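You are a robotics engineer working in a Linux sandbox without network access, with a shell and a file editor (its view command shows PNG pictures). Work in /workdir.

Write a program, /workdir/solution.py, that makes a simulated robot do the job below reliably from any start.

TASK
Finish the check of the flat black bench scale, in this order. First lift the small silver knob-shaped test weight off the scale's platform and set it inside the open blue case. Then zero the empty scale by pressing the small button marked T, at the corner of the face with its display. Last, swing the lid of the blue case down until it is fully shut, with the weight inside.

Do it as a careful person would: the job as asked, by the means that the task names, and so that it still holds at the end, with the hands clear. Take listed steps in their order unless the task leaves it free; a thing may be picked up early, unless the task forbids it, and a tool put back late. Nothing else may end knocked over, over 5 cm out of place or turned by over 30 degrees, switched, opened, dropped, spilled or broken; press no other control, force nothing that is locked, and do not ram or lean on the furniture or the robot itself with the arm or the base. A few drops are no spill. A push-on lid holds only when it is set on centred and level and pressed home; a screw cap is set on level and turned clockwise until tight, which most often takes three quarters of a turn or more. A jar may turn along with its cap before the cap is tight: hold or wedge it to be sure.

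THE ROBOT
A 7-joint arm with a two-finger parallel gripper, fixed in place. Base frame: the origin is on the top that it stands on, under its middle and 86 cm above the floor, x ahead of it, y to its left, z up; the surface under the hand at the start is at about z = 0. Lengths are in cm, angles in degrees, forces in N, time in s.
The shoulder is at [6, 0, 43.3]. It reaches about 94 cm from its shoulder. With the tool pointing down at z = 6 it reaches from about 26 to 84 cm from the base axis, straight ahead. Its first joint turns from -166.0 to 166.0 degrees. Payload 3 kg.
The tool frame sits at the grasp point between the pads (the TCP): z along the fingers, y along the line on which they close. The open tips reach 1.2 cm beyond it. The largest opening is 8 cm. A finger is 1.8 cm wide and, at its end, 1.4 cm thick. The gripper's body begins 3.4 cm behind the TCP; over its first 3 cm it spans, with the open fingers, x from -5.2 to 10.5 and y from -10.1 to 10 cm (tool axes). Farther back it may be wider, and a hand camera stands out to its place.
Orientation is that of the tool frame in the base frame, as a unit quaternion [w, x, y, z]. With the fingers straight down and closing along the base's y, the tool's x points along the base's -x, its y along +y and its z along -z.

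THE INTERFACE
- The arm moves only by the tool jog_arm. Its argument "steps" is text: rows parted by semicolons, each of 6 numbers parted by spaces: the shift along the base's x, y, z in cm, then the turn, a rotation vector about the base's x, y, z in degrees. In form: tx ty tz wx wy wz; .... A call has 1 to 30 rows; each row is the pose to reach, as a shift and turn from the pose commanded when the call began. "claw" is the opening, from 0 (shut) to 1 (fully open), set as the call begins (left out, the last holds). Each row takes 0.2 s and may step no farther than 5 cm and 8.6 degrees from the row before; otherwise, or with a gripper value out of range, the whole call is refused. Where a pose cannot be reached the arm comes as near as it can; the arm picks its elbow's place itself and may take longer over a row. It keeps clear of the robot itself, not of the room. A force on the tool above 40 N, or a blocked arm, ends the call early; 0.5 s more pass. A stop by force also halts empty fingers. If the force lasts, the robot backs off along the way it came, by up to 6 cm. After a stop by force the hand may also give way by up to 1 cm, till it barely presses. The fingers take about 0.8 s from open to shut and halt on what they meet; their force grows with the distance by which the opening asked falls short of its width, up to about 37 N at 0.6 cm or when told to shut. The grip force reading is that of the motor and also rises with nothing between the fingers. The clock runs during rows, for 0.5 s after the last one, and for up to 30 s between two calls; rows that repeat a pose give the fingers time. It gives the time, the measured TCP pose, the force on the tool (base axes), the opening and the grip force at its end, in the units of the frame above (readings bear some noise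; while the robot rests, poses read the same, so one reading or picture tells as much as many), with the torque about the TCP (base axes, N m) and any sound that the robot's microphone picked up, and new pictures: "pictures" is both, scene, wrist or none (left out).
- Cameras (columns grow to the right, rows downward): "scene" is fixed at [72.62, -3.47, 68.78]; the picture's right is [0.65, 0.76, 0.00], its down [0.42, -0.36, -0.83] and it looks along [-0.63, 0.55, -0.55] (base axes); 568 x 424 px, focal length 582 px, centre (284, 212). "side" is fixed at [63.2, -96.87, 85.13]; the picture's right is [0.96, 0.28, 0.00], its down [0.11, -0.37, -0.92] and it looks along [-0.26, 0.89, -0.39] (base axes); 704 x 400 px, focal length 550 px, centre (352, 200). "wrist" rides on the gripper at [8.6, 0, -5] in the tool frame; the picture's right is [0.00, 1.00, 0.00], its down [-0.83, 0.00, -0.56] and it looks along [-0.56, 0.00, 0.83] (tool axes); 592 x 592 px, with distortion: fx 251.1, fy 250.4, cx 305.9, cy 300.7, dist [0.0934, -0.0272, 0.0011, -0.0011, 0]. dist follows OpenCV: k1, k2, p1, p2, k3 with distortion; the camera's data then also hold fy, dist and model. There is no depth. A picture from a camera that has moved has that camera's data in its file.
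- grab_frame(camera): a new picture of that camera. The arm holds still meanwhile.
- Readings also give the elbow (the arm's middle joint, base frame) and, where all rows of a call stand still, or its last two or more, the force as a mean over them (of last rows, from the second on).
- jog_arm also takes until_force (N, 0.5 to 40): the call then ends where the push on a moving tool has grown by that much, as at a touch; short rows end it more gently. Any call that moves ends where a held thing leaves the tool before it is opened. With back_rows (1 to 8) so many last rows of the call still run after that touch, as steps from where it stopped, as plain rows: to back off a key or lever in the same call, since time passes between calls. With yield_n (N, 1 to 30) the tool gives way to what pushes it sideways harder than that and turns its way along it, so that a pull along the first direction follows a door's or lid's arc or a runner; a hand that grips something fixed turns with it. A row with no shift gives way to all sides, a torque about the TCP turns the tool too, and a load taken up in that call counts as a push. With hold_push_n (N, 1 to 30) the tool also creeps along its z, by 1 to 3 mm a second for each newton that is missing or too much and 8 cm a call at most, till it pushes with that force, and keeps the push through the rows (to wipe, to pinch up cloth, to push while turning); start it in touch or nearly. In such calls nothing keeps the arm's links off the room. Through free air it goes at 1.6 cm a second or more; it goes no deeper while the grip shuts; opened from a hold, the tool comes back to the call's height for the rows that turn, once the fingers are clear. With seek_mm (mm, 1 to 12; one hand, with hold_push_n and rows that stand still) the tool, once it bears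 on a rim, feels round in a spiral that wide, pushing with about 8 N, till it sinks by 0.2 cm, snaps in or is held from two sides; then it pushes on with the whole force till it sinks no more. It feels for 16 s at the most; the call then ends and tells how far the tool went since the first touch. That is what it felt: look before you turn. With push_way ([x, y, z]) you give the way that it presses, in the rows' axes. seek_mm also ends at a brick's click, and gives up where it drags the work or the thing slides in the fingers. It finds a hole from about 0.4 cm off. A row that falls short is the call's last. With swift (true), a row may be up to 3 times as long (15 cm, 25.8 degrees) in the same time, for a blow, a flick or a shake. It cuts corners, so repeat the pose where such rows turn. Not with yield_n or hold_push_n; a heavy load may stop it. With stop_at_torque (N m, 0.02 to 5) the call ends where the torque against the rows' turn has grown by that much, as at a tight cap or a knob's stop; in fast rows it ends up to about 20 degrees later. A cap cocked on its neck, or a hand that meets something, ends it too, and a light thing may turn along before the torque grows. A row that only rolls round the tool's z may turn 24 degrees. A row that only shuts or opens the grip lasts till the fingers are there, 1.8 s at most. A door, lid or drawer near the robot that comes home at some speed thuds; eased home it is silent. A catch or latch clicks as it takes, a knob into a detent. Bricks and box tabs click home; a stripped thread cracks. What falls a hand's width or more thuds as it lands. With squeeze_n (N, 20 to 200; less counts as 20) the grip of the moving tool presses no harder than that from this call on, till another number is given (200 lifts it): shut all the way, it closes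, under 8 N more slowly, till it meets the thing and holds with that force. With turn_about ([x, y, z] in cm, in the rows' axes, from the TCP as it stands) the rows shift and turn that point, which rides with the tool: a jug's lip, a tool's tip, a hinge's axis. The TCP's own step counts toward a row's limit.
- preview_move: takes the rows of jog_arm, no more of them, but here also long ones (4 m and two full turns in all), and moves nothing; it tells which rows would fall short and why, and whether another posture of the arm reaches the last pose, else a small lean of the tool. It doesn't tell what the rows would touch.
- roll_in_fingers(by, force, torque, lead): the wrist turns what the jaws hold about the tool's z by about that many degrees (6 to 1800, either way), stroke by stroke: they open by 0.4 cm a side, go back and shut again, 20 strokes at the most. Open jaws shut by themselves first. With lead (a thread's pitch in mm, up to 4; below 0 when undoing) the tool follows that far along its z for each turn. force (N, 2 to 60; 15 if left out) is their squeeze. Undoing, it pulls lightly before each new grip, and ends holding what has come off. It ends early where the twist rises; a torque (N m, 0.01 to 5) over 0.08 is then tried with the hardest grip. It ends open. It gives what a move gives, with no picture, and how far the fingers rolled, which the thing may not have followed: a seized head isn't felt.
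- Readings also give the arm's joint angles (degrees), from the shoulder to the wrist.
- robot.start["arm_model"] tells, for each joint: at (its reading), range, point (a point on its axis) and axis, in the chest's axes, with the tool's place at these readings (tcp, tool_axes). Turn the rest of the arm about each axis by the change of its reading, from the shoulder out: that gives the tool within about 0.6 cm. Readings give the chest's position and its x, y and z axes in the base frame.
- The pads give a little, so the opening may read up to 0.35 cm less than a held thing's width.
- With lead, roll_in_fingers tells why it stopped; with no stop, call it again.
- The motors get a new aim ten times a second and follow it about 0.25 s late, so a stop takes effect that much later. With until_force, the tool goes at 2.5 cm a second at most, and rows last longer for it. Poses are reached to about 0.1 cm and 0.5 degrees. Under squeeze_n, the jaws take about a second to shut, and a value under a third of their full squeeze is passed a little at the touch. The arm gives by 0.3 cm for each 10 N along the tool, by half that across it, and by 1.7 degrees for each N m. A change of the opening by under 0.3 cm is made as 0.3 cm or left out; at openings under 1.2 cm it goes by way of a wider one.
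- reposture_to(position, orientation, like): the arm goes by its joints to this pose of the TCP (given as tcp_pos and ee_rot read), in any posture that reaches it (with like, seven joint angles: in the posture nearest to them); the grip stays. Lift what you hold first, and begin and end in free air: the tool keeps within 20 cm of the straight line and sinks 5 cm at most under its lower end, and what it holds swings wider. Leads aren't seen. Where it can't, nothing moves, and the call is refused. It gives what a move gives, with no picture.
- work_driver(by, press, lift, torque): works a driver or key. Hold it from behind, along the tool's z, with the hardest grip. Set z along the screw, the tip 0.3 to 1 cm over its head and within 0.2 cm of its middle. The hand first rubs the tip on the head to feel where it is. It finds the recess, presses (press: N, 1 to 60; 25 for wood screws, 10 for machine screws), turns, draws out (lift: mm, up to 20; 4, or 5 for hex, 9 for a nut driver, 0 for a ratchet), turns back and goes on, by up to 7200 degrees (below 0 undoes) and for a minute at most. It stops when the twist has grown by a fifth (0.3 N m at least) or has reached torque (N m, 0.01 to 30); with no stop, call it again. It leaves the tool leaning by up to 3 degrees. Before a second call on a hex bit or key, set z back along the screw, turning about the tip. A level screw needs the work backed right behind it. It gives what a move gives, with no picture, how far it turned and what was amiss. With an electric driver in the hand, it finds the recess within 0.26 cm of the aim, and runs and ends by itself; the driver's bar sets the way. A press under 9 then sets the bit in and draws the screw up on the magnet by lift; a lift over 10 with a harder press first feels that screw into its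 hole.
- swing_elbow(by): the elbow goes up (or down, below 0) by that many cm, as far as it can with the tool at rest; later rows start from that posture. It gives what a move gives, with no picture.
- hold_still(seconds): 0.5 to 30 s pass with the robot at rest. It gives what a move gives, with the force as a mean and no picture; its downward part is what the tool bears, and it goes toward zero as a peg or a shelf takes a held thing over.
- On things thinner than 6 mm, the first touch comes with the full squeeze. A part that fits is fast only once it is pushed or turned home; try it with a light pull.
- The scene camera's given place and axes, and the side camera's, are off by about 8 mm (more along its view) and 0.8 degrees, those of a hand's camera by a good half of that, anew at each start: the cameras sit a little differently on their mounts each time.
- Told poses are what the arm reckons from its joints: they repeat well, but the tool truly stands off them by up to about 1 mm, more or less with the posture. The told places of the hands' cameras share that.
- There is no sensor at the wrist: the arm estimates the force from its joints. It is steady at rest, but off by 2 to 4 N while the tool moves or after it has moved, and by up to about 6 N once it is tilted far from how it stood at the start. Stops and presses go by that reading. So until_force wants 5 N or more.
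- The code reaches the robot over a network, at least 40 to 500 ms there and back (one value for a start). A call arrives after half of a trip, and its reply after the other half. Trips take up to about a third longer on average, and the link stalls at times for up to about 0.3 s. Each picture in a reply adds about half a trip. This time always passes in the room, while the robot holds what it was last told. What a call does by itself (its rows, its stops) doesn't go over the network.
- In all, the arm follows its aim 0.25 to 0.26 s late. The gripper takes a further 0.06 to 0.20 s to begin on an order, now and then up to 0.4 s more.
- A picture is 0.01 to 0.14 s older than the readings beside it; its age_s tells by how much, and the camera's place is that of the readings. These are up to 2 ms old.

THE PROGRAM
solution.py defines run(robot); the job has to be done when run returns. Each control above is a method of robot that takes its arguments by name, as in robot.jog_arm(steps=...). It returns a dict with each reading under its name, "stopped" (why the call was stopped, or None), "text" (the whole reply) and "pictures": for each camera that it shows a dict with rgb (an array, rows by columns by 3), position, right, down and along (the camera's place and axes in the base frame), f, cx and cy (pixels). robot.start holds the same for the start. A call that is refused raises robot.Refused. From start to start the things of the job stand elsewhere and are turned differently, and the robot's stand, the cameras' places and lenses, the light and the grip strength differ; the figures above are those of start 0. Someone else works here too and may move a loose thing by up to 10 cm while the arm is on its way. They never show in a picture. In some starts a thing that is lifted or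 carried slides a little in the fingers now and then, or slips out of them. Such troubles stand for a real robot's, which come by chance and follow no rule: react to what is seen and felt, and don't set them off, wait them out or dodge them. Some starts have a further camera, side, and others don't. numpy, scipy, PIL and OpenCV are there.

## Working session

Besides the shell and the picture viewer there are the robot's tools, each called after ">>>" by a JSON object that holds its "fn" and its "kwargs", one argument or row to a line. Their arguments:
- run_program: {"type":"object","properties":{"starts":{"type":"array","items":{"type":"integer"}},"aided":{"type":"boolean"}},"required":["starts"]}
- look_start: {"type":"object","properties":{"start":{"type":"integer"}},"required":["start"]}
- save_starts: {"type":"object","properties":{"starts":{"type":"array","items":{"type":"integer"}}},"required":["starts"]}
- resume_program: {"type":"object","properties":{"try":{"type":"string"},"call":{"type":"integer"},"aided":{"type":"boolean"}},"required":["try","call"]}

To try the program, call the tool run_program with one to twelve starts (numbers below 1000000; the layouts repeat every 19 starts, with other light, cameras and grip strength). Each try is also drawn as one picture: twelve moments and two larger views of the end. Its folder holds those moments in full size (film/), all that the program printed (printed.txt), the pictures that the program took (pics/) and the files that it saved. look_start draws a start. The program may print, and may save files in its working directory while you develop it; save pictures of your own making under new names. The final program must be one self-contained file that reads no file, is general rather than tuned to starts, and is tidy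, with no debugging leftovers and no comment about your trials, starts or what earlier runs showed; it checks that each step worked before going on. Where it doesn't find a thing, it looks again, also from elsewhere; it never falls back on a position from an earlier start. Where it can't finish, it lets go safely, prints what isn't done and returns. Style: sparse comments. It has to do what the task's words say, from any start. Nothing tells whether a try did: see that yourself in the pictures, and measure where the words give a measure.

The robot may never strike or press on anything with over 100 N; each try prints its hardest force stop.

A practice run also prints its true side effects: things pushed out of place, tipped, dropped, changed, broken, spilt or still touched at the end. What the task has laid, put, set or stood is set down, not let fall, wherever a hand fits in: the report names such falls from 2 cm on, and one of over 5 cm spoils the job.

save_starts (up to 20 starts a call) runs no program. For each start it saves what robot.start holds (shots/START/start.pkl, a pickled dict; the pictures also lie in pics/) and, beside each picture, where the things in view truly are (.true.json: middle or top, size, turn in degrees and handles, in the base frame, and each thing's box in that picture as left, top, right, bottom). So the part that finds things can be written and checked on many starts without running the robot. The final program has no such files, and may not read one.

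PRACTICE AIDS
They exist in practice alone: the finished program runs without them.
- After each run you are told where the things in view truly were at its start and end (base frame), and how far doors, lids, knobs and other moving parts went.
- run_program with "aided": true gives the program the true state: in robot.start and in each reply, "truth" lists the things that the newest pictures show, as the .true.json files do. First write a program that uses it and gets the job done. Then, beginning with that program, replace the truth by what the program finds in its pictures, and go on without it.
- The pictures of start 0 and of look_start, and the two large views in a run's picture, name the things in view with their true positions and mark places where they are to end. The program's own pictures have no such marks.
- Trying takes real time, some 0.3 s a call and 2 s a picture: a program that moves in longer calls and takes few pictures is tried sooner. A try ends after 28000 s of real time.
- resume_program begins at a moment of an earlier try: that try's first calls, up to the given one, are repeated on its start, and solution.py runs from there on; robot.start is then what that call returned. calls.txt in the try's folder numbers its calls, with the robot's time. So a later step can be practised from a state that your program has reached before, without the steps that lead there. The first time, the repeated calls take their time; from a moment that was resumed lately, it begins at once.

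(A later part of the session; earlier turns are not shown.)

```bash
cd /workdir; ls runs/002_start2 runs/002_start2/pics; cat runs/002_start2/calls.txt | cut -c1-150; grep -E "^\[|grip_w|gripper_f|ft_force" runs/002_start2/printed.txt | cut -c1-80 | paste - - - - | tail -15; cat > tile.py <<'E'
import sys, cv2, numpy as np
out=sys.argv[1]; n=int(sys.argv[2]); W=int(sys.argv[3]); ims=[]
for f in sys.argv[4:]:
    im=cv2.imread(f); sc=W/im.shape[1]; im=cv2.resize(im,(W,int(im.shape[0]*sc)),interpolation=cv2.INTER_AREA if sc<1 else cv2.INTER_CUBIC)
    cv2.putText(im,f[-32:],(3,14),0,0.42,(0,255,255),1); ims.append(im)
H=max(i.shape[0] for i in ims); ims=[np.pad(i,((0,H-i.shape[0]),(0,0),(0,0))) for i in ims]
while len(ims)%n: ims.append(ims[0]*0)
cv2.imwrite(out,np.vstack([np.hstack(ims[k:k+n]) for k in range(0,len(ims),n)]))
E
python3 tile.py v/t.png 3 592 $(ls runs/002_start2/pics/*wrist.png | tail -9)
```

```text
runs/002_start2:
calls.txt
film
film.png
log.pkl
pics
printed.txt
solution.py

runs/002_start2/pics:
000_scene.json
000_scene.png
000_side.json
000_side.png
000_wrist.json
000_wrist.png
001_wrist.json
001_wrist.png
002_scene.json
002_scene.png
002_wrist.json
002_wrist.png
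003_wrist.json
003_wrist.png
004_wrist.json
004_wrist.png
005_wrist.json
005_wrist.png
007_wrist.json
007_wrist.png
009_wrist.json
009_wrist.png
010_scene.json
010_scene.png
010_wrist.json
010_wrist.png
015_wrist.json
015_wrist.png
016_wrist.json
016_wrist.png
020_side.json
020_side.png
1 1.6 s jog_arm
2 4.0 s jog_arm
3 6.1 s jog_arm
4 7.8 s jog_arm
5 9.1 s jog_arm
6 10.4 s jog_arm
7 12.3 s jog_arm
8 13.5 s jog_arm
9 14.8 s jog_arm
10 16.2 s jog_arm
11 17.8 s jog_arm
12 20.1 s jog_arm
13 22.6 s jog_arm
14 24.9 s jog_arm
15 25.3 s preview_move
16 25.6 s preview_move
17 25.9 s grab_frame
dict_keys(['stopped', 'text', 't', 'tcp_pos', 'ee_rot', 'ft_force', 'torque', 'g	[{'name': 'cabinet knob', 'centre': [19.8, 31.4, 3.2], 'size': [3.2, 3.0, 2.7], 	[15, 40, 28] 0 0 t: 1.6	ft_force: [0.8, -0.6, 1.0]
grip_width: 8.0	gripper_force: 0.0	[22, 47, 28] 45 0 t: 4.0	ft_force: [0.4, -0.4, -0.1]
grip_width: 8.0	gripper_force: 0.0	[19.8, 31.4, 22] 45 0 t: 6.1	ft_force: [1.2, 1.9, -1.2]
grip_width: 8.0	gripper_force: 0.0	[19.8, 31.4, 12] 45 0 t: 7.8	ft_force: [2.1, -0.4, 0.8]
grip_width: 8.0	gripper_force: 0.0	[19.8, 31.4, 7] 45 0 t: 9.1	ft_force: [1.2, -1.5, -0.7]
grip_width: 8.0	gripper_force: 0.1	[19.8, 31.4, 3.6] 45 0 t: 10.4	ft_force: [-0.7, -1.3, 2.6]
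grip_width: 8.0	gripper_force: 0.0	[19.8, 31.4, 3.6] 45 0 t: 12.3	ft_force: [-0.6, -1.3, 2.6]
grip_width: 3.0	gripper_force: 37.1	[19.8, 31.4, 3.6] 45 0 t: 13.5	ft_force: [-0.5, -1.2, 2.6]
grip_width: 3.0	gripper_force: 37.4	[19.8, 31.4, 9] 45 0 t: 14.8	ft_force: [0.5, 0.6, -2.5]
grip_width: 3.0	gripper_force: 37.2	[19.8, 31.4, 3.6] 45 0 t: 16.2	ft_force: [1.0, -0.8, 2.0]
grip_width: 3.0	gripper_force: 37.2	[19.8, 31.4, 3.6] 45 0 t: 17.8	ft_force: [0.9, -0.7, 0.6]
grip_width: 8.0	gripper_force: 0.1	[19.8, 31.4, 25] 45 0 t: 20.1	ft_force: [3.2, 0.8, -2.1]
grip_width: 8.0	gripper_force: 0.0	[42, 45, 25] 90 0 t: 22.6	ft_force: [0.3, 0.5, -2.0]
grip_width: 8.0	gripper_force: 0.1	[42, 45, 25] 135 0 t: 24.9	ft_force: [0.5, -0.6, -0.8]
grip_width: 8.0	gripper_force: 0.0		
```

View /workdir/v/t.png

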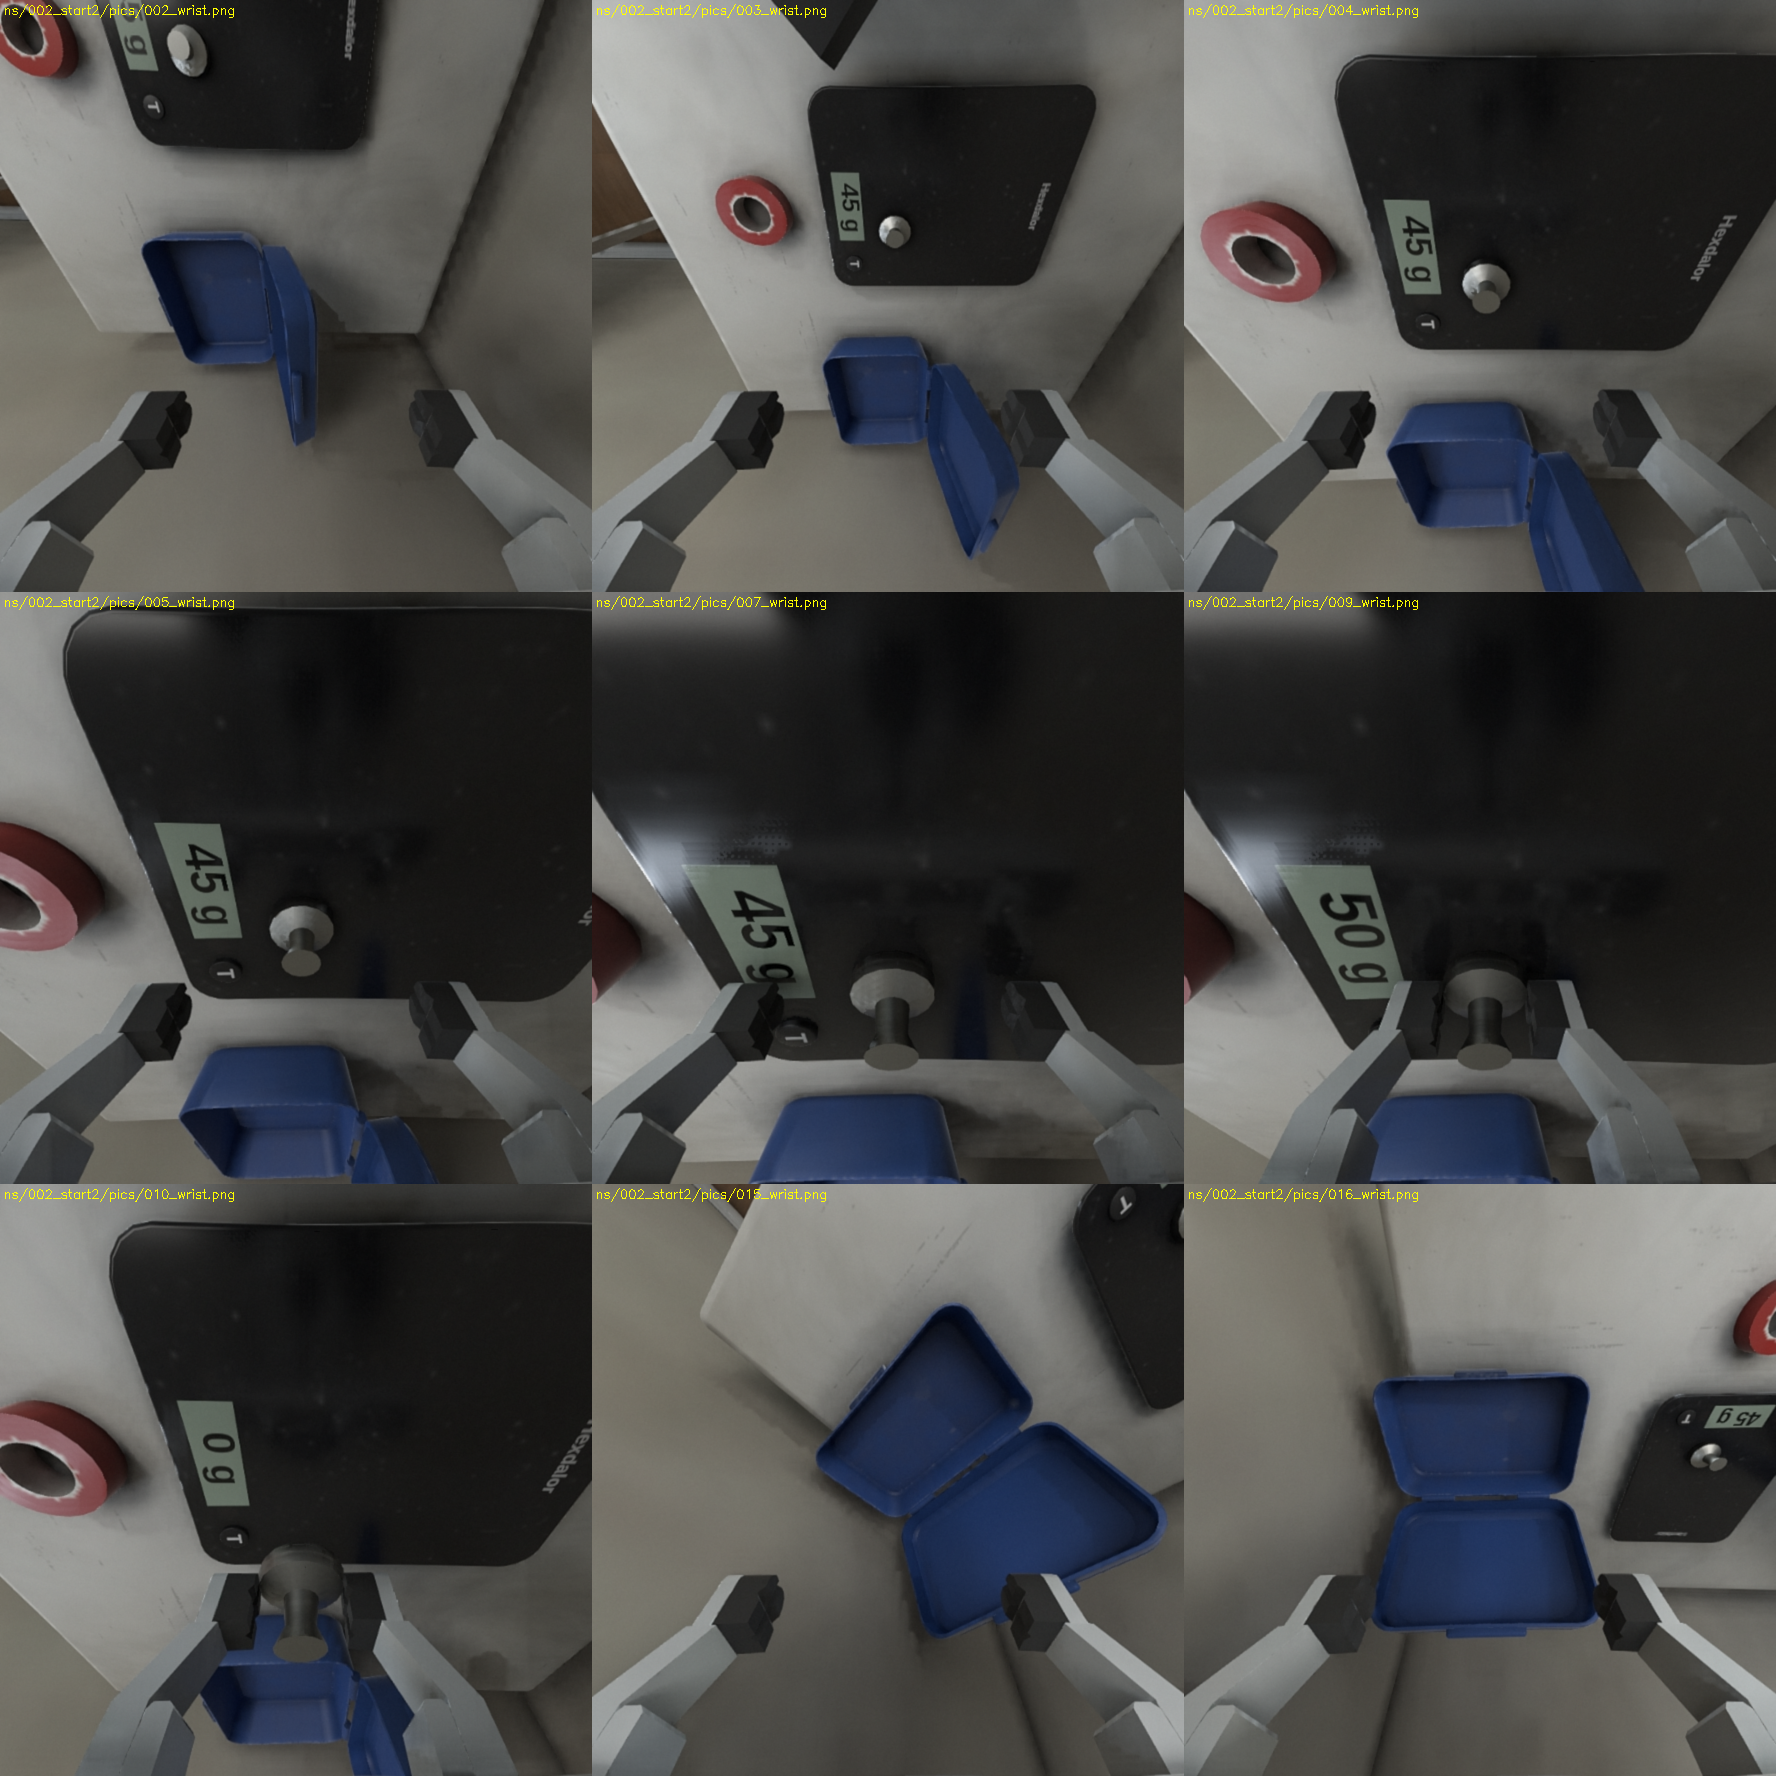

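```bash
cd /workdir; cat > exp_head.py <<'E'
import numpy as np, pickle
from scipy.spatial.transform import Rotation as Rot
class X:
    def __init__(s,robot):
        s.r=robot; st=robot.start; s.p=np.array(st['tcp_pos']); s.R=Rot.from_quat(st['ee_rot'],scalar_first=True); s.log=[]; s.T={}; s.upd(st)
    def upd(s,r):
        for t in r.get('truth',[]): s.T[t['name']]=t
    def go(s,p,yaw,tilt=0,step=3,**kw):
        R=Rot.from_euler('z',yaw,degrees=True)*Rot.from_euler('y',180+tilt,degrees=True)
        d=np.array(p)-s.p; w=(R*s.R.inv()).as_rotvec(degrees=True)
        n=min(30,int(max(np.linalg.norm(d)/step,np.linalg.norm(w)/7,1))+1)
        r=s.r.jog_arm(steps=';'.join(' '.join(f'{x:.3f}' for x in np.r_[d,w]*(k+1)/n) for k in range(n)),**kw)
        s.p=np.array(p,float);s.R=R
        if r['stopped']: s.p=np.array(r['tcp_pos'])
        s.upd(r); s.log.append(r)
        extra=[k for k in r if k not in('text','t','tcp_pos','ee_rot','ft_force','torque','grip_width','gripper_force','joint angles','elbow','chest position','chest axes','truth','pictures','stopped') and 'joints allow' not in k]
        print(np.round(p,1),yaw,tilt,'|',r['tcp_pos'],r['ft_force'],r['grip_width'],r['stopped'],'lid',s.T['lunch box lid']['now'],s.T['lunch box lid']['pivot'],{k:r[k] for k in extra})
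        return r
    def save(s): pickle.dump(s.log,open('log.pkl','wb'))
E
cat exp_head.py > solution.py; cat >> solution.py <<'E'
def run(robot):
    x=X(robot); go=x.go
    sc=np.array(x.T['tint scale']['centre']); a=np.radians(45)
    tb=lambda u,v,z: np.array([sc[0]+u*np.cos(a)-v*np.sin(a),sc[1]+u*np.sin(a)+v*np.cos(a),z])
    go(tb(20,-5,30),45,claw=0)
    go(tb(31,-5,30),45)
    r=go(tb(39,-5,30),45,until_force=5,step=.5); print(r['text'])
    go(tb(15,0,30),45)
    go(tb(15,0,30),135)
    go(tb(15,17,30),135)
    r=go(tb(15,25,30),135,until_force=5,step=.5)
    go(tb(15,0,30),135)
    b=x.T['tint scale tare button']['centre']
    go([b[0],b[1],25],45)
    go([b[0],b[1],4.2],45,pictures='wrist')
    r=go([b[0],b[1],2.5],45,until_force=6,step=.2,pictures='wrist'); print(x.T['tint scale tare button'])
    go([b[0],b[1],8],45,pictures='wrist')
    go([b[0],b[1],25],45)
    L=x.T['lunch box lid']; pv=np.array(L['pivot']); back=np.array([-np.sin(np.radians(47)),np.cos(np.radians(47)),0]); up=np.array([0,0,1.])
    def lp(th,r,n):
        t=np.radians(th); return pv+r*(-np.cos(t)*back+np.sin(t)*up)+n*(np.sin(t)*back+np.cos(t)*up)
    go(lp(105,12.5,6)+up*9,137,pictures='both')
    go(lp(105,12.5,6)+up*1,137,pictures='both')
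    for th in (100,95,90,80,70,60,50,40,30,20,10):
        go(lp(th,12.5,4.2)+up*1.2,137,pictures='scene',step=1)
    go(lp(0,12,6)+up*1.2,137,pictures='both',step=1)
    go(lp(0,12,1.5)+up*1.2,137,pictures='both',step=.3,until_force=6)
    go(lp(0,12,1.5)+up*1.2,137,pictures='both',step=.3,until_force=10)
    go(lp(0,12,20)+up*1.2,137,pictures='both')
    x.save()
E
```

```text
(no output)
```

>>> {"fn": "run_program", "kwargs": {
  "starts": [2],
  "aided": true
}}

```text
start 2: the program ran to its end; ended at 62 s after 30 calls; force stops 0; side effects: none; picture: runs/003_start2/film.png
truly, at the start (base frame, cm): cabinet knob middle [19.8, 31.4, 3.2], turned -51.0 degrees; lunch box top [39.5, 47.9, 0.4], turned 47.0 degrees; tint scale tare button middle [25.4, 30.9, 1.9], slid to -0.0 (shut 0.0, open 0.2); lunch box lid middle [31.4, 55.6, 11.0], turned to 105.0 degrees (shut 0.0, open 105.0); tint scale middle [15.4, 33.1, 0.9], turned 45.0 degrees; electrical tape roll middle [28.3, 21.2, 1.0], turned -135.0 degrees; lunch box middle [39.5, 47.9, 2.2], turned 47.0 degrees
truly, at the end (base frame, cm): cabinet knob middle [19.8, 31.4, 3.2], turned -51.0 degrees; lunch box top [39.6, 48.0, 0.4], turned 47.0 degrees; tint scale tare button middle [25.4, 30.9, 1.9], slid to -0.0 (shut 0.0, open 0.2); lunch box lid middle [39.8, 47.8, 6.7], turned to -0.0 degrees (shut 0.0, open 105.0); lunch box middle [39.6, 48.0, 2.2], turned 47.0 degrees; electrical tape roll middle [28.3, 21.2, 1.0], turned -135.0 degrees; tint scale middle [15.4, 33.1, 0.9], turned 45.0 degrees
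truly, parts that move: tint scale tare button slides from 0 (shut) to 2 (open) mm: -0 at the start, -0 to 1.6 on the way, -0 at the end; lunch box lid turns from 0 (shut) to 105 (open) degrees: 105 at the start, -0 to 105 on the way, -0 at the end
 16.05] [1.4, 0.0, 0.8] 0.0 None lid 105.0 [34.4, 52.8, 4.5] {'stops so far': 1}
[29.8 57.1 17.3] 137 0 | [29.79, 57.07, 17.21] [-0.5, 1.0, -0.4] 0.0 None lid 100.9 [34.4, 52.8, 4.5] {'stops so far': 1}
[30.5 56.4 17.8] 137 0 | [30.45, 56.33, 17.71] [-0.2, 1.9, -1.4] 0.0 None lid 96.4 [34.4, 52.8, 4.5] {'stops so far': 1}
[31.3 55.7 18.2] 137 0 | [31.29, 55.63, 18.16] [-0.9, 0.6, -1.5] 0.0 None lid 91.7 [34.4, 52.8, 4.5] {'stops so far': 1}
[33.  54.1 18.7] 137 0 | [32.97, 54.1, 18.65] [0.2, 1.7, -1.2] 0.0 None lid 81.6 [34.4, 52.8, 4.5] {'stops so far': 1}
[34.6 52.6 18.9] 137 0 | [34.58, 52.57, 18.88] [0.5, 1.1, 0.5] 0.0 None lid 71.9 [34.4, 52.8, 4.5] {'stops so far': 1}
[36.3 51.  18.6] 137 0 | [36.24, 50.96, 18.53] [-0.2, 1.4, -0.3] 0.0 None lid -0.0 [34.4, 52.8, 4.5] {'heard': 'click', 'stops so far': 1}
[37.9 49.5 18. ] 137 0 | [37.87, 49.48, 17.94] [-0.5, 1.1, -0.6] 0.0 None lid -0.0 [34.4, 52.8, 4.5] {'stops so far': 1}
[39.4 48.1 17. ] 137 0 | [39.35, 48.06, 16.9] [-0.6, 2.2, -0.1] 0.0 None lid -0.0 [34.4, 52.8, 4.5] {'stops so far': 1}
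[40.8 46.8 15.6] 137 0 | [40.71, 46.81, 15.55] [0.9, 1.1, -0.4] 0.0 None lid -0.0 [34.4, 52.8, 4.5] {'stops so far': 1}
[41.9 45.8 13.9] 137 0 | [41.9, 45.7, 13.9] [-0.1, 1.6, 1.2] 0.0 None lid -0.0 [34.4, 52.8, 4.5] {'stops so far': 1}
[42.9 44.9 12. ] 137 0 | [42.82, 44.92, 11.96] [1.9, -0.4, -1.0] 0.0 None lid -0.0 [34.4, 52.8, 4.5] {'stops so far': 1}
[43.2 44.6 11.7] 137 0 | [43.13, 44.57, 11.66] [0.3, -0.1, -0.8] 0.0 None lid -0.0 [34.4, 52.8, 4.5] {'stops so far': 1}
[43.2 44.6  7.2] 137 0 | [43.16, 44.55, 8.68] [0.8, -0.9, 1.3] 0.0 stopped in row 12: the force on the tool changed by as much as was asked; the commanded pose now lies on the row's line, as far along as the tool got lid -0.0 [34.4, 52.8, 4.5] {'stops so far': 1, 'stopped in row 12': "the force on the tool changed by as much as was asked; the commanded pose now lies on the row's line, as far along as the tool got"}
[43.2 44.6  7.2] 137 0 | [43.18, 44.61, 8.67] [-0.4, -0.7, -0.4] 0.0 stopped in row 3: the force on the tool changed by as much as was asked; the commanded pose now lies on the row's line, as far along as the tool got lid -0.0 [34.4, 52.9, 4.5] {'stops so far': 1, 'stopped in row 3': "the force on the tool changed by as much as was asked; the commanded pose now lies on the row's line, as far along as the tool got"}
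[43.2 44.6 25.7] 137 0 | [43.17, 44.55, 25.73] [1.0, 0.5, -1.5] 0.0 None lid -0.0 [34.4, 52.9, 4.5] {'stops so far': 1}
```

```bash
cd /workdir; head -32 runs/003_start2/printed.txt | cut -c1-260; ls runs/003_start2/pics/*.png | xargs -n1 basename | tr '\n' ' '
```

```text
[33.1 43.7 30. ] 45 0 | [33.09, 43.7, 29.98] [0.5, -0.7, -0.5] 0.0 None lid 105.0 [34.4, 52.8, 4.5] {}
[40.9 51.5 30. ] 45 0 | [40.86, 51.48, 29.92] [-0.3, -2.0, -0.8] 0.0 None lid 105.0 [34.4, 52.8, 4.5] {}
[46.5 57.1 30. ] 45 0 | [44.04, 54.69, 29.98] [0.9, 0.0, -1.6] 0.0 stopped in row 11: the force on the tool changed by as much as was asked; the commanded pose now lies on the row's line, as far along as the tool got lid 105.0 [34.4, 52.8, 4.5] {'stopped in ro
t: 6.7
tcp_pos: [44.04, 54.69, 29.98]
ee_rot: [0.0, -0.382, 0.924, 0.001]
ft_force: [0.9, 0.0, -1.6]
torque: [0.01, 0.12, 0.08]
grip_width: 0.0
gripper_force: 27.5
joint angles: [63.7, 28.6, -9.7, 98.8, 5.9, 53.1, 6.6]
elbow: [17.1, 19.3, 67.21]
joints allow a turn about the tool's z of: [140.0, -250.0]
chest position: [-0.0, 0.02, 43.3]
chest axes: [[1.0, 0.0, 0.0], [0.0, 1.0, 0.0], [0.0, 0.0, 1.0]]
stopped in row 11: the force on the tool changed by as much as was asked; the commanded pose now lies on the row's line, as far along as the tool got
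[26.  43.7 30. ] 45 0 | [25.99, 43.72, 29.95] [2.2, -0.8, -2.0] 0.0 None lid 105.0 [34.4, 52.8, 4.5] {}
[26.  43.7 30. ] 135 0 | [26.02, 43.72, 29.98] [0.9, 0.3, -0.7] 0.0 None lid 105.0 [34.4, 52.8, 4.5] {}
[14.  55.7 30. ] 135 0 | [13.94, 55.68, 29.96] [2.1, -0.6, -1.1] 0.0 None lid 105.0 [34.4, 52.8, 4.5] {}
[ 8.3 61.4 30. ] 135 0 | [10.44, 59.26, 29.95] [1.5, -0.9, -0.6] 0.0 stopped in row 12: the arm was blocked; the commanded pose is now the measured one lid 105.0 [34.4, 52.8, 4.5] {'the forearm leant on something, up to 19 N': '', 'stops so far': 1, 'stopped i
[26.  43.7 30. ] 135 0 | [26.04, 43.64, 29.99] [-0.6, 1.4, -1.5] 0.0 None lid 105.0 [34.4, 52.8, 4.5] {'stops so far': 1}
[25.4 30.9 25. ] 45 0 | [25.37, 30.91, 25.0] [0.1, 1.3, -0.9] 0.0 None lid 105.0 [34.4, 52.8, 4.5] {'stops so far': 1}
[25.4 30.9  4.2] 45 0 | [25.37, 30.87, 4.18] [0.3, -0.4, 0.5] 0.0 None lid 105.0 [34.4, 52.8, 4.5] {'stops so far': 1}
[25.4 30.9  2.5] 45 0 | [25.43, 30.93, 3.12] [0.8, -0.1, 1.8] 0.0 stopped in row 8: the force on the tool changed by as much as was asked; the commanded pose now lies on the row's line, as far along as the tool got lid 105.0 [34.4, 52.8, 4.5] {'heard': 'click'
{'name': 'tint scale tare button', 'centre': [25.4, 30.9, 1.8], 'handles': [[25.4, 30.9, 1.9]], 'moves': 'slides', 'axis': [0.0, 0.0, -1.0], 'now': 0.16, 'shut_open': [0.0, 0.2]}
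[25.4 30.9  8. ] 45 0 | [25.38, 30.84, 7.95] [0.9, 0.1, -1.9] 0.0 None lid 105.0 [34.4, 52.8, 4.5] {'stops so far': 1}
[25.4 30.9 25. ] 45 0 | [25.33, 30.87, 24.96] [0.0, 0.5, -2.1] 0.0 None lid 105.0 [34.4, 52.8, 4.5] {'stops so far': 1}
[27.8 59.  24. ] 137 0 | [27.75, 59.0, 24.01] [1.1, -2.3, -2.0] 0.0 None lid 105.0 [34.4, 52.8, 4.5] {'stops so far': 1}
[27.8 59.  16. ] 137 0 | [27.79, 58.92, 16.05] [1.4, 0.0, 0.8] 0.0 None lid 105.0 [34.4, 52.8, 4.5] {'stops so far': 1}
[29.8 57.1 17.3] 137 0 | [29.79, 57.07, 17.21] [-0.5, 1.0, -0.4] 0.0 None lid 100.9 [34.4, 52.8, 4.5] {'stops so far': 1}
[30.5 56.4 17.8] 137 0 | [30.45, 56.33, 17.71] [-0.2, 1.9, -1.4] 0.0 None lid 96.4 [34.4, 52.8, 4.5] {'stops so far': 1}
[31.3 55.7 18.2] 137 0 | [31.29, 55.63, 18.16] [-0.9, 0.6, -1.5] 0.0 None lid 91.7 [34.4, 52.8, 4.5] {'stops so far': 1}
000_scene.png 000_side.png 000_wrist.png 013_wrist.png 015_wrist.png 016_wrist.png 019_scene.png 019_wrist.png 020_scene.png 020_wrist.png 021_scene.png 022_scene.png 023_scene.png 024_scene.png 025_scene.png 026_scene.png 027_scene.png 028_scene.png 029_scene.png 030_scene.png 031_scene.png 032_scene.png 032_wrist.png 033_scene.png 033_wrist.png 034_scene.png 034_wrist.png 035_scene.png 035_wrist.png 
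```

View /workdir/runs/003_start2/film.png

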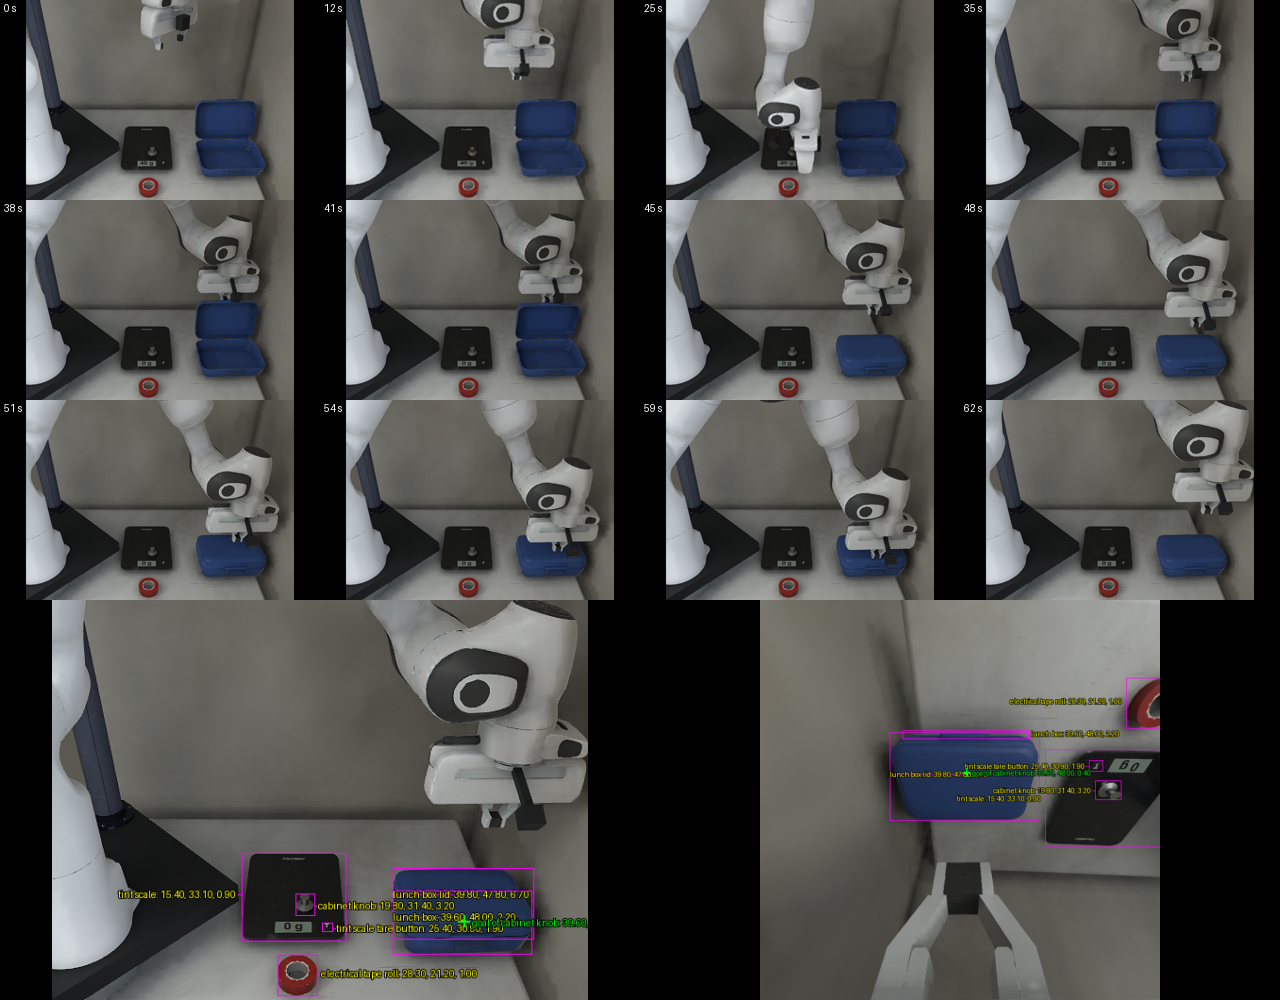

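```bash
cd /workdir; cat exp_head.py > solution.py; cat >> solution.py <<'E'
def run(robot):
    x=X(robot); go=x.go
    k=np.array(x.T['cabinet knob']['centre']); c=x.T['lunch box']; c=np.array(c.get('top',c.get('centre')))
    m=(k+c)/2; az=np.degrees(np.arctan2(m[1],m[0]-6))
    def j(r): print('    ',r['joint angles'],r['elbow'])
    j(robot.start)
    j(go([m[0],m[1],36],0,pictures='both'))
    r=robot.swing_elbow(by=40); j(r); x.log.append(r)
    r=robot.swing_elbow(by=40); j(r); x.log.append(r)
    j(go([m[0],m[1],30],az,pictures='both'))
    j(go([m[0],m[1],30],az+90,pictures='both'))
    x.log.append(robot.grab_frame(camera='side'))
    j(go([m[0],m[1],30],az,pictures='none'))
    j(go([m[0],m[1],30],az-90,pictures='both'))
    j(go([m[0],m[1],30],az,pictures='none'))
    go([k[0],k[1],24],az)
    go([k[0],k[1],10],az,pictures='both')
    for z in (5.4,5.0,4.6,4.3,4.0,3.8):
        go([k[0],k[1],z],az,claw=.6); go([k[0],k[1],z],az,claw=0,pictures='wrist' if z==4.6 else 'none'); go([k[0],k[1],z],az,claw=.6)
    go([k[0],k[1],24],az)
    x.save()
E
```

```text
(no output)
```

>>> {"fn": "run_program", "kwargs": {
  "starts": [1,7,12],
  "aided": true
}}

```text
start 1: the program ran to its end; ended at 45 s after 30 calls; force stops 0; side effects: none; picture: runs/004_start1/film.png
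truly, at the start (base frame, cm): cabinet knob middle [9.6, 37.3, 3.2], turned 162.0 degrees; lunch box top [31.0, 52.9, 0.4], turned -48.0 degrees; tint scale tare button middle [28.9, 34.5, 1.9], slid to -0.0 (shut 0.0, open 0.2); lunch box lid middle [39.3, 60.4, 11.0], turned to 105.0 degrees (shut 0.0, open 105.0)
truly, at the end (base frame, cm): cabinet knob middle [9.6, 37.3, 3.2], turned 162.0 degrees; lunch box top [31.0, 52.9, 0.4], turned -48.0 degrees; tint scale tare button middle [28.9, 34.5, 1.9], slid to -0.0 (shut 0.0, open 0.2); lunch box lid middle [39.3, 60.4, 11.0], turned to 105.0 degrees (shut 0.0, open 105.0); tint scale middle [19.0, 36.6, 0.9], turned 45.0 degrees
truly, parts that move: tint scale tare button slides from 0 (shut) to 2 (open) mm: -0 at the start, -0 to -0 on the way, -0 at the end; lunch box lid turns from 0 (shut) to 105 (open) degrees: 105 at the start, 105 to 105 on the way, 105 at the end
 4.5] {}
[ 9.6 37.3  5.4] 72.40757543781841 0 | [-7.45, 29.84, 15.12] [0.4, 0.9, 0.3] 0.0 None lid 105.0 [36.2, 57.6, 4.5] {'mean force': [0.48, 1.04, 0.36]}
[ 9.6 37.3  5.4] 72.40757543781841 0 | [-7.45, 29.84, 15.11] [0.5, 1.1, 0.3] 4.84 None lid 105.0 [36.2, 57.6, 4.5] {'mean force': [0.48, 1.0, 0.4]}
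[ 9.6 37.3  5. ] 72.40757543781841 0 | [-7.44, 29.84, 14.72] [0.6, 1.1, 0.4] 4.84 None lid 105.0 [36.2, 57.6, 4.5] {}
[ 9.6 37.3  5. ] 72.40757543781841 0 | [-7.43, 29.84, 14.71] [0.8, 0.9, 0.3] 0.0 None lid 105.0 [36.2, 57.6, 4.5] {'mean force': [0.79, 0.9, 0.29]}
[ 9.6 37.3  5. ] 72.40757543781841 0 | [-7.42, 29.84, 14.71] [0.9, 0.8, 0.3] 4.82 None lid 105.0 [36.2, 57.6, 4.5] {'mean force': [0.77, 0.91, 0.3]}
[ 9.6 37.3  4.6] 72.40757543781841 0 | [-7.41, 29.81, 14.32] [1.3, 0.0, 0.1] 4.82 None lid 105.0 [36.2, 57.6, 4.5] {}
[ 9.6 37.3  4.6] 72.40757543781841 0 | [-7.41, 29.8, 14.31] [1.1, 0.0, 0.1] 0.0 None lid 105.0 [36.2, 57.6, 4.5] {'mean force': [1.13, 0.01, 0.13]}
[ 9.6 37.3  4.6] 72.40757543781841 0 | [-7.41, 29.8, 14.31] [1.1, 0.0, 0.1] 4.81 None lid 105.0 [36.2, 57.6, 4.5] {'mean force': [1.14, 0.02, 0.17]}
[ 9.6 37.3  4.3] 72.40757543781841 0 | [-7.43, 29.8, 14.05] [1.9, 0.7, 0.1] 4.81 None lid 105.0 [36.2, 57.6, 4.5] {}
[ 9.6 37.3  4.3] 72.40757543781841 0 | [-7.42, 29.8, 14.04] [1.8, 0.7, 0.2] 0.0 None lid 105.0 [36.2, 57.6, 4.5] {'mean force': [1.79, 0.68, 0.11]}
[ 9.6 37.3  4.3] 72.40757543781841 0 | [-7.42, 29.8, 14.04] [1.8, 0.8, 0.2] 4.81 None lid 105.0 [36.2, 57.6, 4.5] {'mean force': [1.79, 0.67, 0.13]}
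[ 9.6 37.3  4. ] 72.40757543781841 0 | [-7.38, 29.84, 13.76] [1.8, 0.7, 0.4] 4.81 None lid 105.0 [36.2, 57.6, 4.5] {}
[ 9.6 37.3  4. ] 72.40757543781841 0 | [-7.38, 29.83, 13.75] [1.8, 0.8, 0.5] 0.0 None lid 105.0 [36.2, 57.6, 4.5] {'mean force': [1.82, 0.72, 0.52]}
[ 9.6 37.3  4. ] 72.40757543781841 0 | [-7.38, 29.83, 13.75] [1.9, 0.8, 0.4] 4.75 None lid 105.0 [36.2, 57.6, 4.5] {'mean force': [1.8, 0.72, 0.5]}
[ 9.6 37.3  3.8] 72.40757543781841 0 | [-7.43, 29.83, 13.52] [1.4, 0.7, 0.2] 4.75 None lid 105.0 [36.2, 57.6, 4.5] {}
[ 9.6 37.3  3.8] 72.40757543781841 0 | [-7.45, 29.83, 13.51] [1.6, 0.5, 0.4] 0.0 None lid 105.0 [36.2, 57.6, 4.5] {'mean force': [1.49, 0.74, 0.25]}
[ 9.6 37.3  3.8] 72.40757543781841 0 | [-7.45, 29.83, 13.51] [1.5, 0.6, 0.3] 4.82 None lid 105.0 [36.2, 57.6, 4.5] {'mean force': [1.47, 0.72, 0.26]}
[ 9.6 37.3 24. ] 72.40757543781841 0 | [-7.4, 29.77, 33.73] [0.3, 0.5, -1.8] 4.82 None lid 105.0 [36.2, 57.6, 4.5] {}

start 7: the program ran to its end; ended at 53 s after 30 calls; force stops 0; side effects: none; picture: runs/004_start7/film.png
truly, at the start (base frame, cm): cabinet knob middle [28.0, 20.7, 3.2], turned 35.0 degrees; lunch box top [57.7, 23.1, 0.4], turned -97.0 degrees; tint scale tare button middle [39.8, 3.9, 1.9], slid to -0.0 (shut 0.0, open 0.2); lunch box lid middle [68.8, 21.7, 11.0], turned to 105.0 degrees (shut 0.0, open 105.0); tint scale middle [34.3, 12.5, 0.9], turned 0.0 degrees
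truly, at the end (base frame, cm): cabinet knob middle [28.0, 20.7, 3.2], turned 31.0 degrees; lunch box top [57.7, 23.1, 0.4], turned -97.0 degrees; tint scale tare button middle [39.8, 3.9, 1.9], slid to -0.0 (shut 0.0, open 0.2); lunch box lid middle [68.8, 21.7, 11.0], turned to 105.0 degrees (shut 0.0, open 105.0); tint scale middle [34.3, 12.5, 0.9], turned 0.0 degrees; electrical tape roll middle [35.0, -5.0, 1.0], turned 180.0 degrees; lunch box middle [57.7, 23.1, 2.2], turned -97.0 degrees
truly, parts that move: tint scale tare button slides from 0 (shut) to 2 (open) mm: -0 at the start, -0 to -0 on the way, -0 at the end; lunch box lid turns from 0 (shut) to 105 (open) degrees: 105 at the start, 105 to 105 on the way, 105 at the end
0.64, 5.45] [-0.5, 1.1, 0.6] 1.12 None lid 105.0 [64.8, 22.2, 4.5] {'mean force': [-0.52, 1.04, 0.54]}
[28.  20.7  5.4] 30.723067535847072 0 | [28.04, 20.64, 5.45] [-0.5, 1.1, 0.6] 4.82 None lid 105.0 [64.8, 22.2, 4.5] {'mean force': [-0.54, 1.02, 0.49]}
[28.  20.7  5. ] 30.723067535847072 0 | [28.04, 20.71, 5.01] [-0.9, 0.2, 0.8] 4.82 None lid 105.0 [64.8, 22.2, 4.5] {}
[28.  20.7  5. ] 30.723067535847072 0 | [28.05, 20.71, 5.01] [-0.7, 0.1, 1.0] 1.14 None lid 105.0 [64.8, 22.2, 4.5] {'mean force': [-0.92, 0.13, 0.8]}
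[28.  20.7  5. ] 30.723067535847072 0 | [28.05, 20.71, 5.0] [-0.8, -0.1, 0.7] 4.84 None lid 105.0 [64.8, 22.2, 4.5] {'mean force': [-0.88, 0.05, 0.79]}
[28.  20.7  4.6] 30.723067535847072 0 | [27.95, 20.75, 4.65] [-0.3, -0.2, 0.8] 4.84 None lid 105.0 [64.8, 22.2, 4.5] {}
[28.  20.7  4.6] 30.723067535847072 0 | [27.95, 20.74, 4.65] [-0.4, 0.0, 1.0] 1.14 None lid 105.0 [64.8, 22.2, 4.5] {'mean force': [-0.47, -0.05, 1.0]}
[28.  20.7  4.6] 30.723067535847072 0 | [27.95, 20.74, 4.65] [-0.4, -0.1, 1.0] 4.84 None lid 105.0 [64.8, 22.2, 4.5] {'mean force': [-0.41, -0.13, 0.94]}
[28.  20.7  4.3] 30.723067535847072 0 | [27.96, 20.72, 4.31] [-0.1, 0.0, 1.0] 4.84 None lid 105.0 [64.8, 22.2, 4.5] {}
[28.  20.7  4.3] 30.723067535847072 0 | [27.96, 20.72, 4.31] [-0.3, -0.1, 0.8] 1.17 None lid 105.0 [64.8, 22.2, 4.5] {'mean force': [-0.24, -0.14, 0.96]}
[28.  20.7  4.3] 30.723067535847072 0 | [27.96, 20.72, 4.31] [-0.3, -0.1, 0.9] 4.75 None lid 105.0 [64.8, 22.2, 4.5] {'mean force': [-0.28, -0.08, 0.91]}
[28.  20.7  4. ] 30.723067535847072 0 | [27.97, 20.72, 4.06] [-0.2, 0.4, 0.7] 4.75 None lid 105.0 [64.8, 22.2, 4.5] {}
[28.  20.7  4. ] 30.723067535847072 0 | [27.96, 20.7, 4.05] [-0.3, 0.3, 0.9] 1.17 None lid 105.0 [64.8, 22.2, 4.5] {'mean force': [-0.23, 0.32, 0.88]}
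[28.  20.7  4. ] 30.723067535847072 0 | [27.96, 20.7, 4.05] [-0.3, 0.3, 0.9] 4.75 None lid 105.0 [64.8, 22.2, 4.5] {'mean force': [-0.21, 0.37, 0.82]}
[28.  20.7  3.8] 30.723067535847072 0 | [27.99, 20.73, 3.84] [-0.4, -0.1, 0.4] 4.75 None lid 105.0 [64.8, 22.2, 4.5] {}
[28.  20.7  3.8] 30.723067535847072 0 | [27.98, 20.72, 3.84] [-0.3, -0.3, 0.5] 2.95 None lid 105.0 [64.8, 22.2, 4.5] {'mean force': [-0.31, -0.16, 0.55]}
[28.  20.7  3.8] 30.723067535847072 0 | [27.98, 20.72, 3.83] [-0.5, -0.1, 0.4] 4.84 None lid 105.0 [64.8, 22.2, 4.5] {'mean force': [-0.38, -0.15, 0.47]}
[28.  20.7 24. ] 30.723067535847072 0 | [27.9, 20.69, 24.01] [-1.2, -0.9, -0.5] 4.84 None lid 105.0 [64.8, 22.2, 4.5] {}

start 12: the program ran to its end; ended at 48 s after 30 calls; force stops 0; side effects: none; picture: runs/004_start12/film.png
truly, at the start (base frame, cm): cabinet knob middle [20.9, 39.1, 3.2], turned -146.0 degrees; lunch box top [26.7, 61.8, 0.4], turned -108.0 degrees; tint scale tare button middle [25.4, 38.0, 1.9], slid to -0.0 (shut 0.0, open 0.2); lunch box lid middle [37.3, 58.3, 11.0], turned to 105.0 degrees (shut 0.0, open 105.0); tint scale middle [15.4, 40.2, 0.9], turned 45.0 degrees
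truly, at the end (base frame, cm): cabinet knob middle [21.0, 39.1, 3.2], turned -146.0 degrees; lunch box top [26.7, 61.8, 0.4], turned -108.0 degrees; tint scale tare button middle [25.4, 38.0, 1.9], slid to -0.0 (shut 0.0, open 0.2); lunch box lid middle [37.3, 58.3, 11.0], turned to 105.0 degrees (shut 0.0, open 105.0); tint scale middle [15.4, 40.2, 0.9], turned 45.0 degrees; electrical tape roll middle [28.3, 28.3, 1.0], turned -135.0 degrees; lunch box middle [26.7, 61.8, 2.2], turned -108.0 degrees
truly, parts that move: tint scale tare button slides from 0 (shut) to 2 (open) mm: -0 at the start, -0 to -0 on the way, -0 at the end; lunch box lid turns from 0 (shut) to 105 (open) degrees: 105 at the start, 105 to 105 on the way, 105 at the end
421303 0 | [20.94, 39.02, 5.39] [-1.1, 3.3, -0.1] 1.23 None lid 105.0 [33.5, 59.6, 4.5] {'mean force': [-1.07, 3.2, -0.07]}
[20.9 39.1  5.4] 70.56590594421303 0 | [20.94, 39.01, 5.39] [-1.0, 3.2, -0.1] 4.83 None lid 105.0 [33.5, 59.6, 4.5] {'mean force': [-1.05, 3.21, -0.08]}
[20.9 39.1  5. ] 70.56590594421303 0 | [20.92, 39.09, 5.01] [-0.2, 2.4, -0.9] 4.83 None lid 105.0 [33.5, 59.6, 4.5] {}
[20.9 39.1  5. ] 70.56590594421303 0 | [20.92, 39.09, 5.02] [-0.1, 2.6, -0.7] 1.26 None lid 105.0 [33.5, 59.6, 4.5] {'mean force': [-0.15, 2.49, -0.78]}
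[20.9 39.1  5. ] 70.56590594421303 0 | [20.92, 39.09, 5.02] [-0.1, 2.4, -1.0] 4.76 None lid 105.0 [33.5, 59.6, 4.5] {'mean force': [-0.11, 2.51, -0.98]}
[20.9 39.1  4.6] 70.56590594421303 0 | [20.9, 39.1, 4.63] [-0.4, 2.0, -0.5] 4.76 None lid 105.0 [33.5, 59.6, 4.5] {}
[20.9 39.1  4.6] 70.56590594421303 0 | [20.91, 39.1, 4.64] [-0.3, 1.9, -0.5] 1.26 None lid 105.0 [33.5, 59.6, 4.5] {'mean force': [-0.42, 1.93, -0.5]}
[20.9 39.1  4.6] 70.56590594421303 0 | [20.91, 39.1, 4.63] [-0.5, 2.0, -0.5] 4.76 None lid 105.0 [33.5, 59.6, 4.5] {'mean force': [-0.42, 1.93, -0.51]}
[20.9 39.1  4.3] 70.56590594421303 0 | [20.91, 39.03, 4.31] [0.4, 1.7, -0.6] 4.76 None lid 105.0 [33.5, 59.6, 4.5] {}
[20.9 39.1  4.3] 70.56590594421303 0 | [20.9, 39.02, 4.3] [0.4, 1.8, -0.5] 1.29 None lid 105.0 [33.5, 59.6, 4.5] {'mean force': [0.46, 1.73, -0.46]}
[20.9 39.1  4.3] 70.56590594421303 0 | [20.9, 39.02, 4.3] [0.4, 1.7, -0.6] 4.79 None lid 105.0 [33.5, 59.6, 4.5] {'mean force': [0.41, 1.74, -0.56]}
[20.9 39.1  4. ] 70.56590594421303 0 | [20.92, 39.01, 4.05] [0.3, 1.7, -0.5] 4.79 None lid 105.0 [33.5, 59.6, 4.5] {}
[20.9 39.1  4. ] 70.56590594421303 0 | [20.92, 39.01, 4.05] [0.2, 1.7, -0.4] 1.29 None lid 105.0 [33.5, 59.6, 4.5] {'mean force': [0.25, 1.75, -0.45]}
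[20.9 39.1  4. ] 70.56590594421303 0 | [20.89, 39.08, 4.02] [0.0, 1.7, -0.8] 4.79 None lid 105.0 [33.5, 59.6, 4.5] {'mean force': [0.14, 1.68, -0.67]}
[20.9 39.1  3.8] 70.56590594421303 0 | [20.89, 39.06, 3.8] [-0.5, 0.7, -0.6] 4.79 None lid 105.0 [33.5, 59.6, 4.5] {}
[20.9 39.1  3.8] 70.56590594421303 0 | [20.89, 39.07, 3.8] [-0.3, 0.8, -0.6] 2.94 None lid 105.0 [33.5, 59.6, 4.5] {'mean force': [-0.42, 0.79, -0.58]}
[20.9 39.1  3.8] 70.56590594421303 0 | [20.89, 39.07, 3.8] [-0.4, 0.7, -0.6] 4.83 None lid 105.0 [33.5, 59.6, 4.5] {'mean force': [-0.43, 0.74, -0.59]}
[20.9 39.1 24. ] 70.56590594421303 0 | [20.92, 39.07, 23.97] [-0.6, 1.5, -0.4] 4.83 None lid 105.0 [33.5, 59.6, 4.5] {}
```

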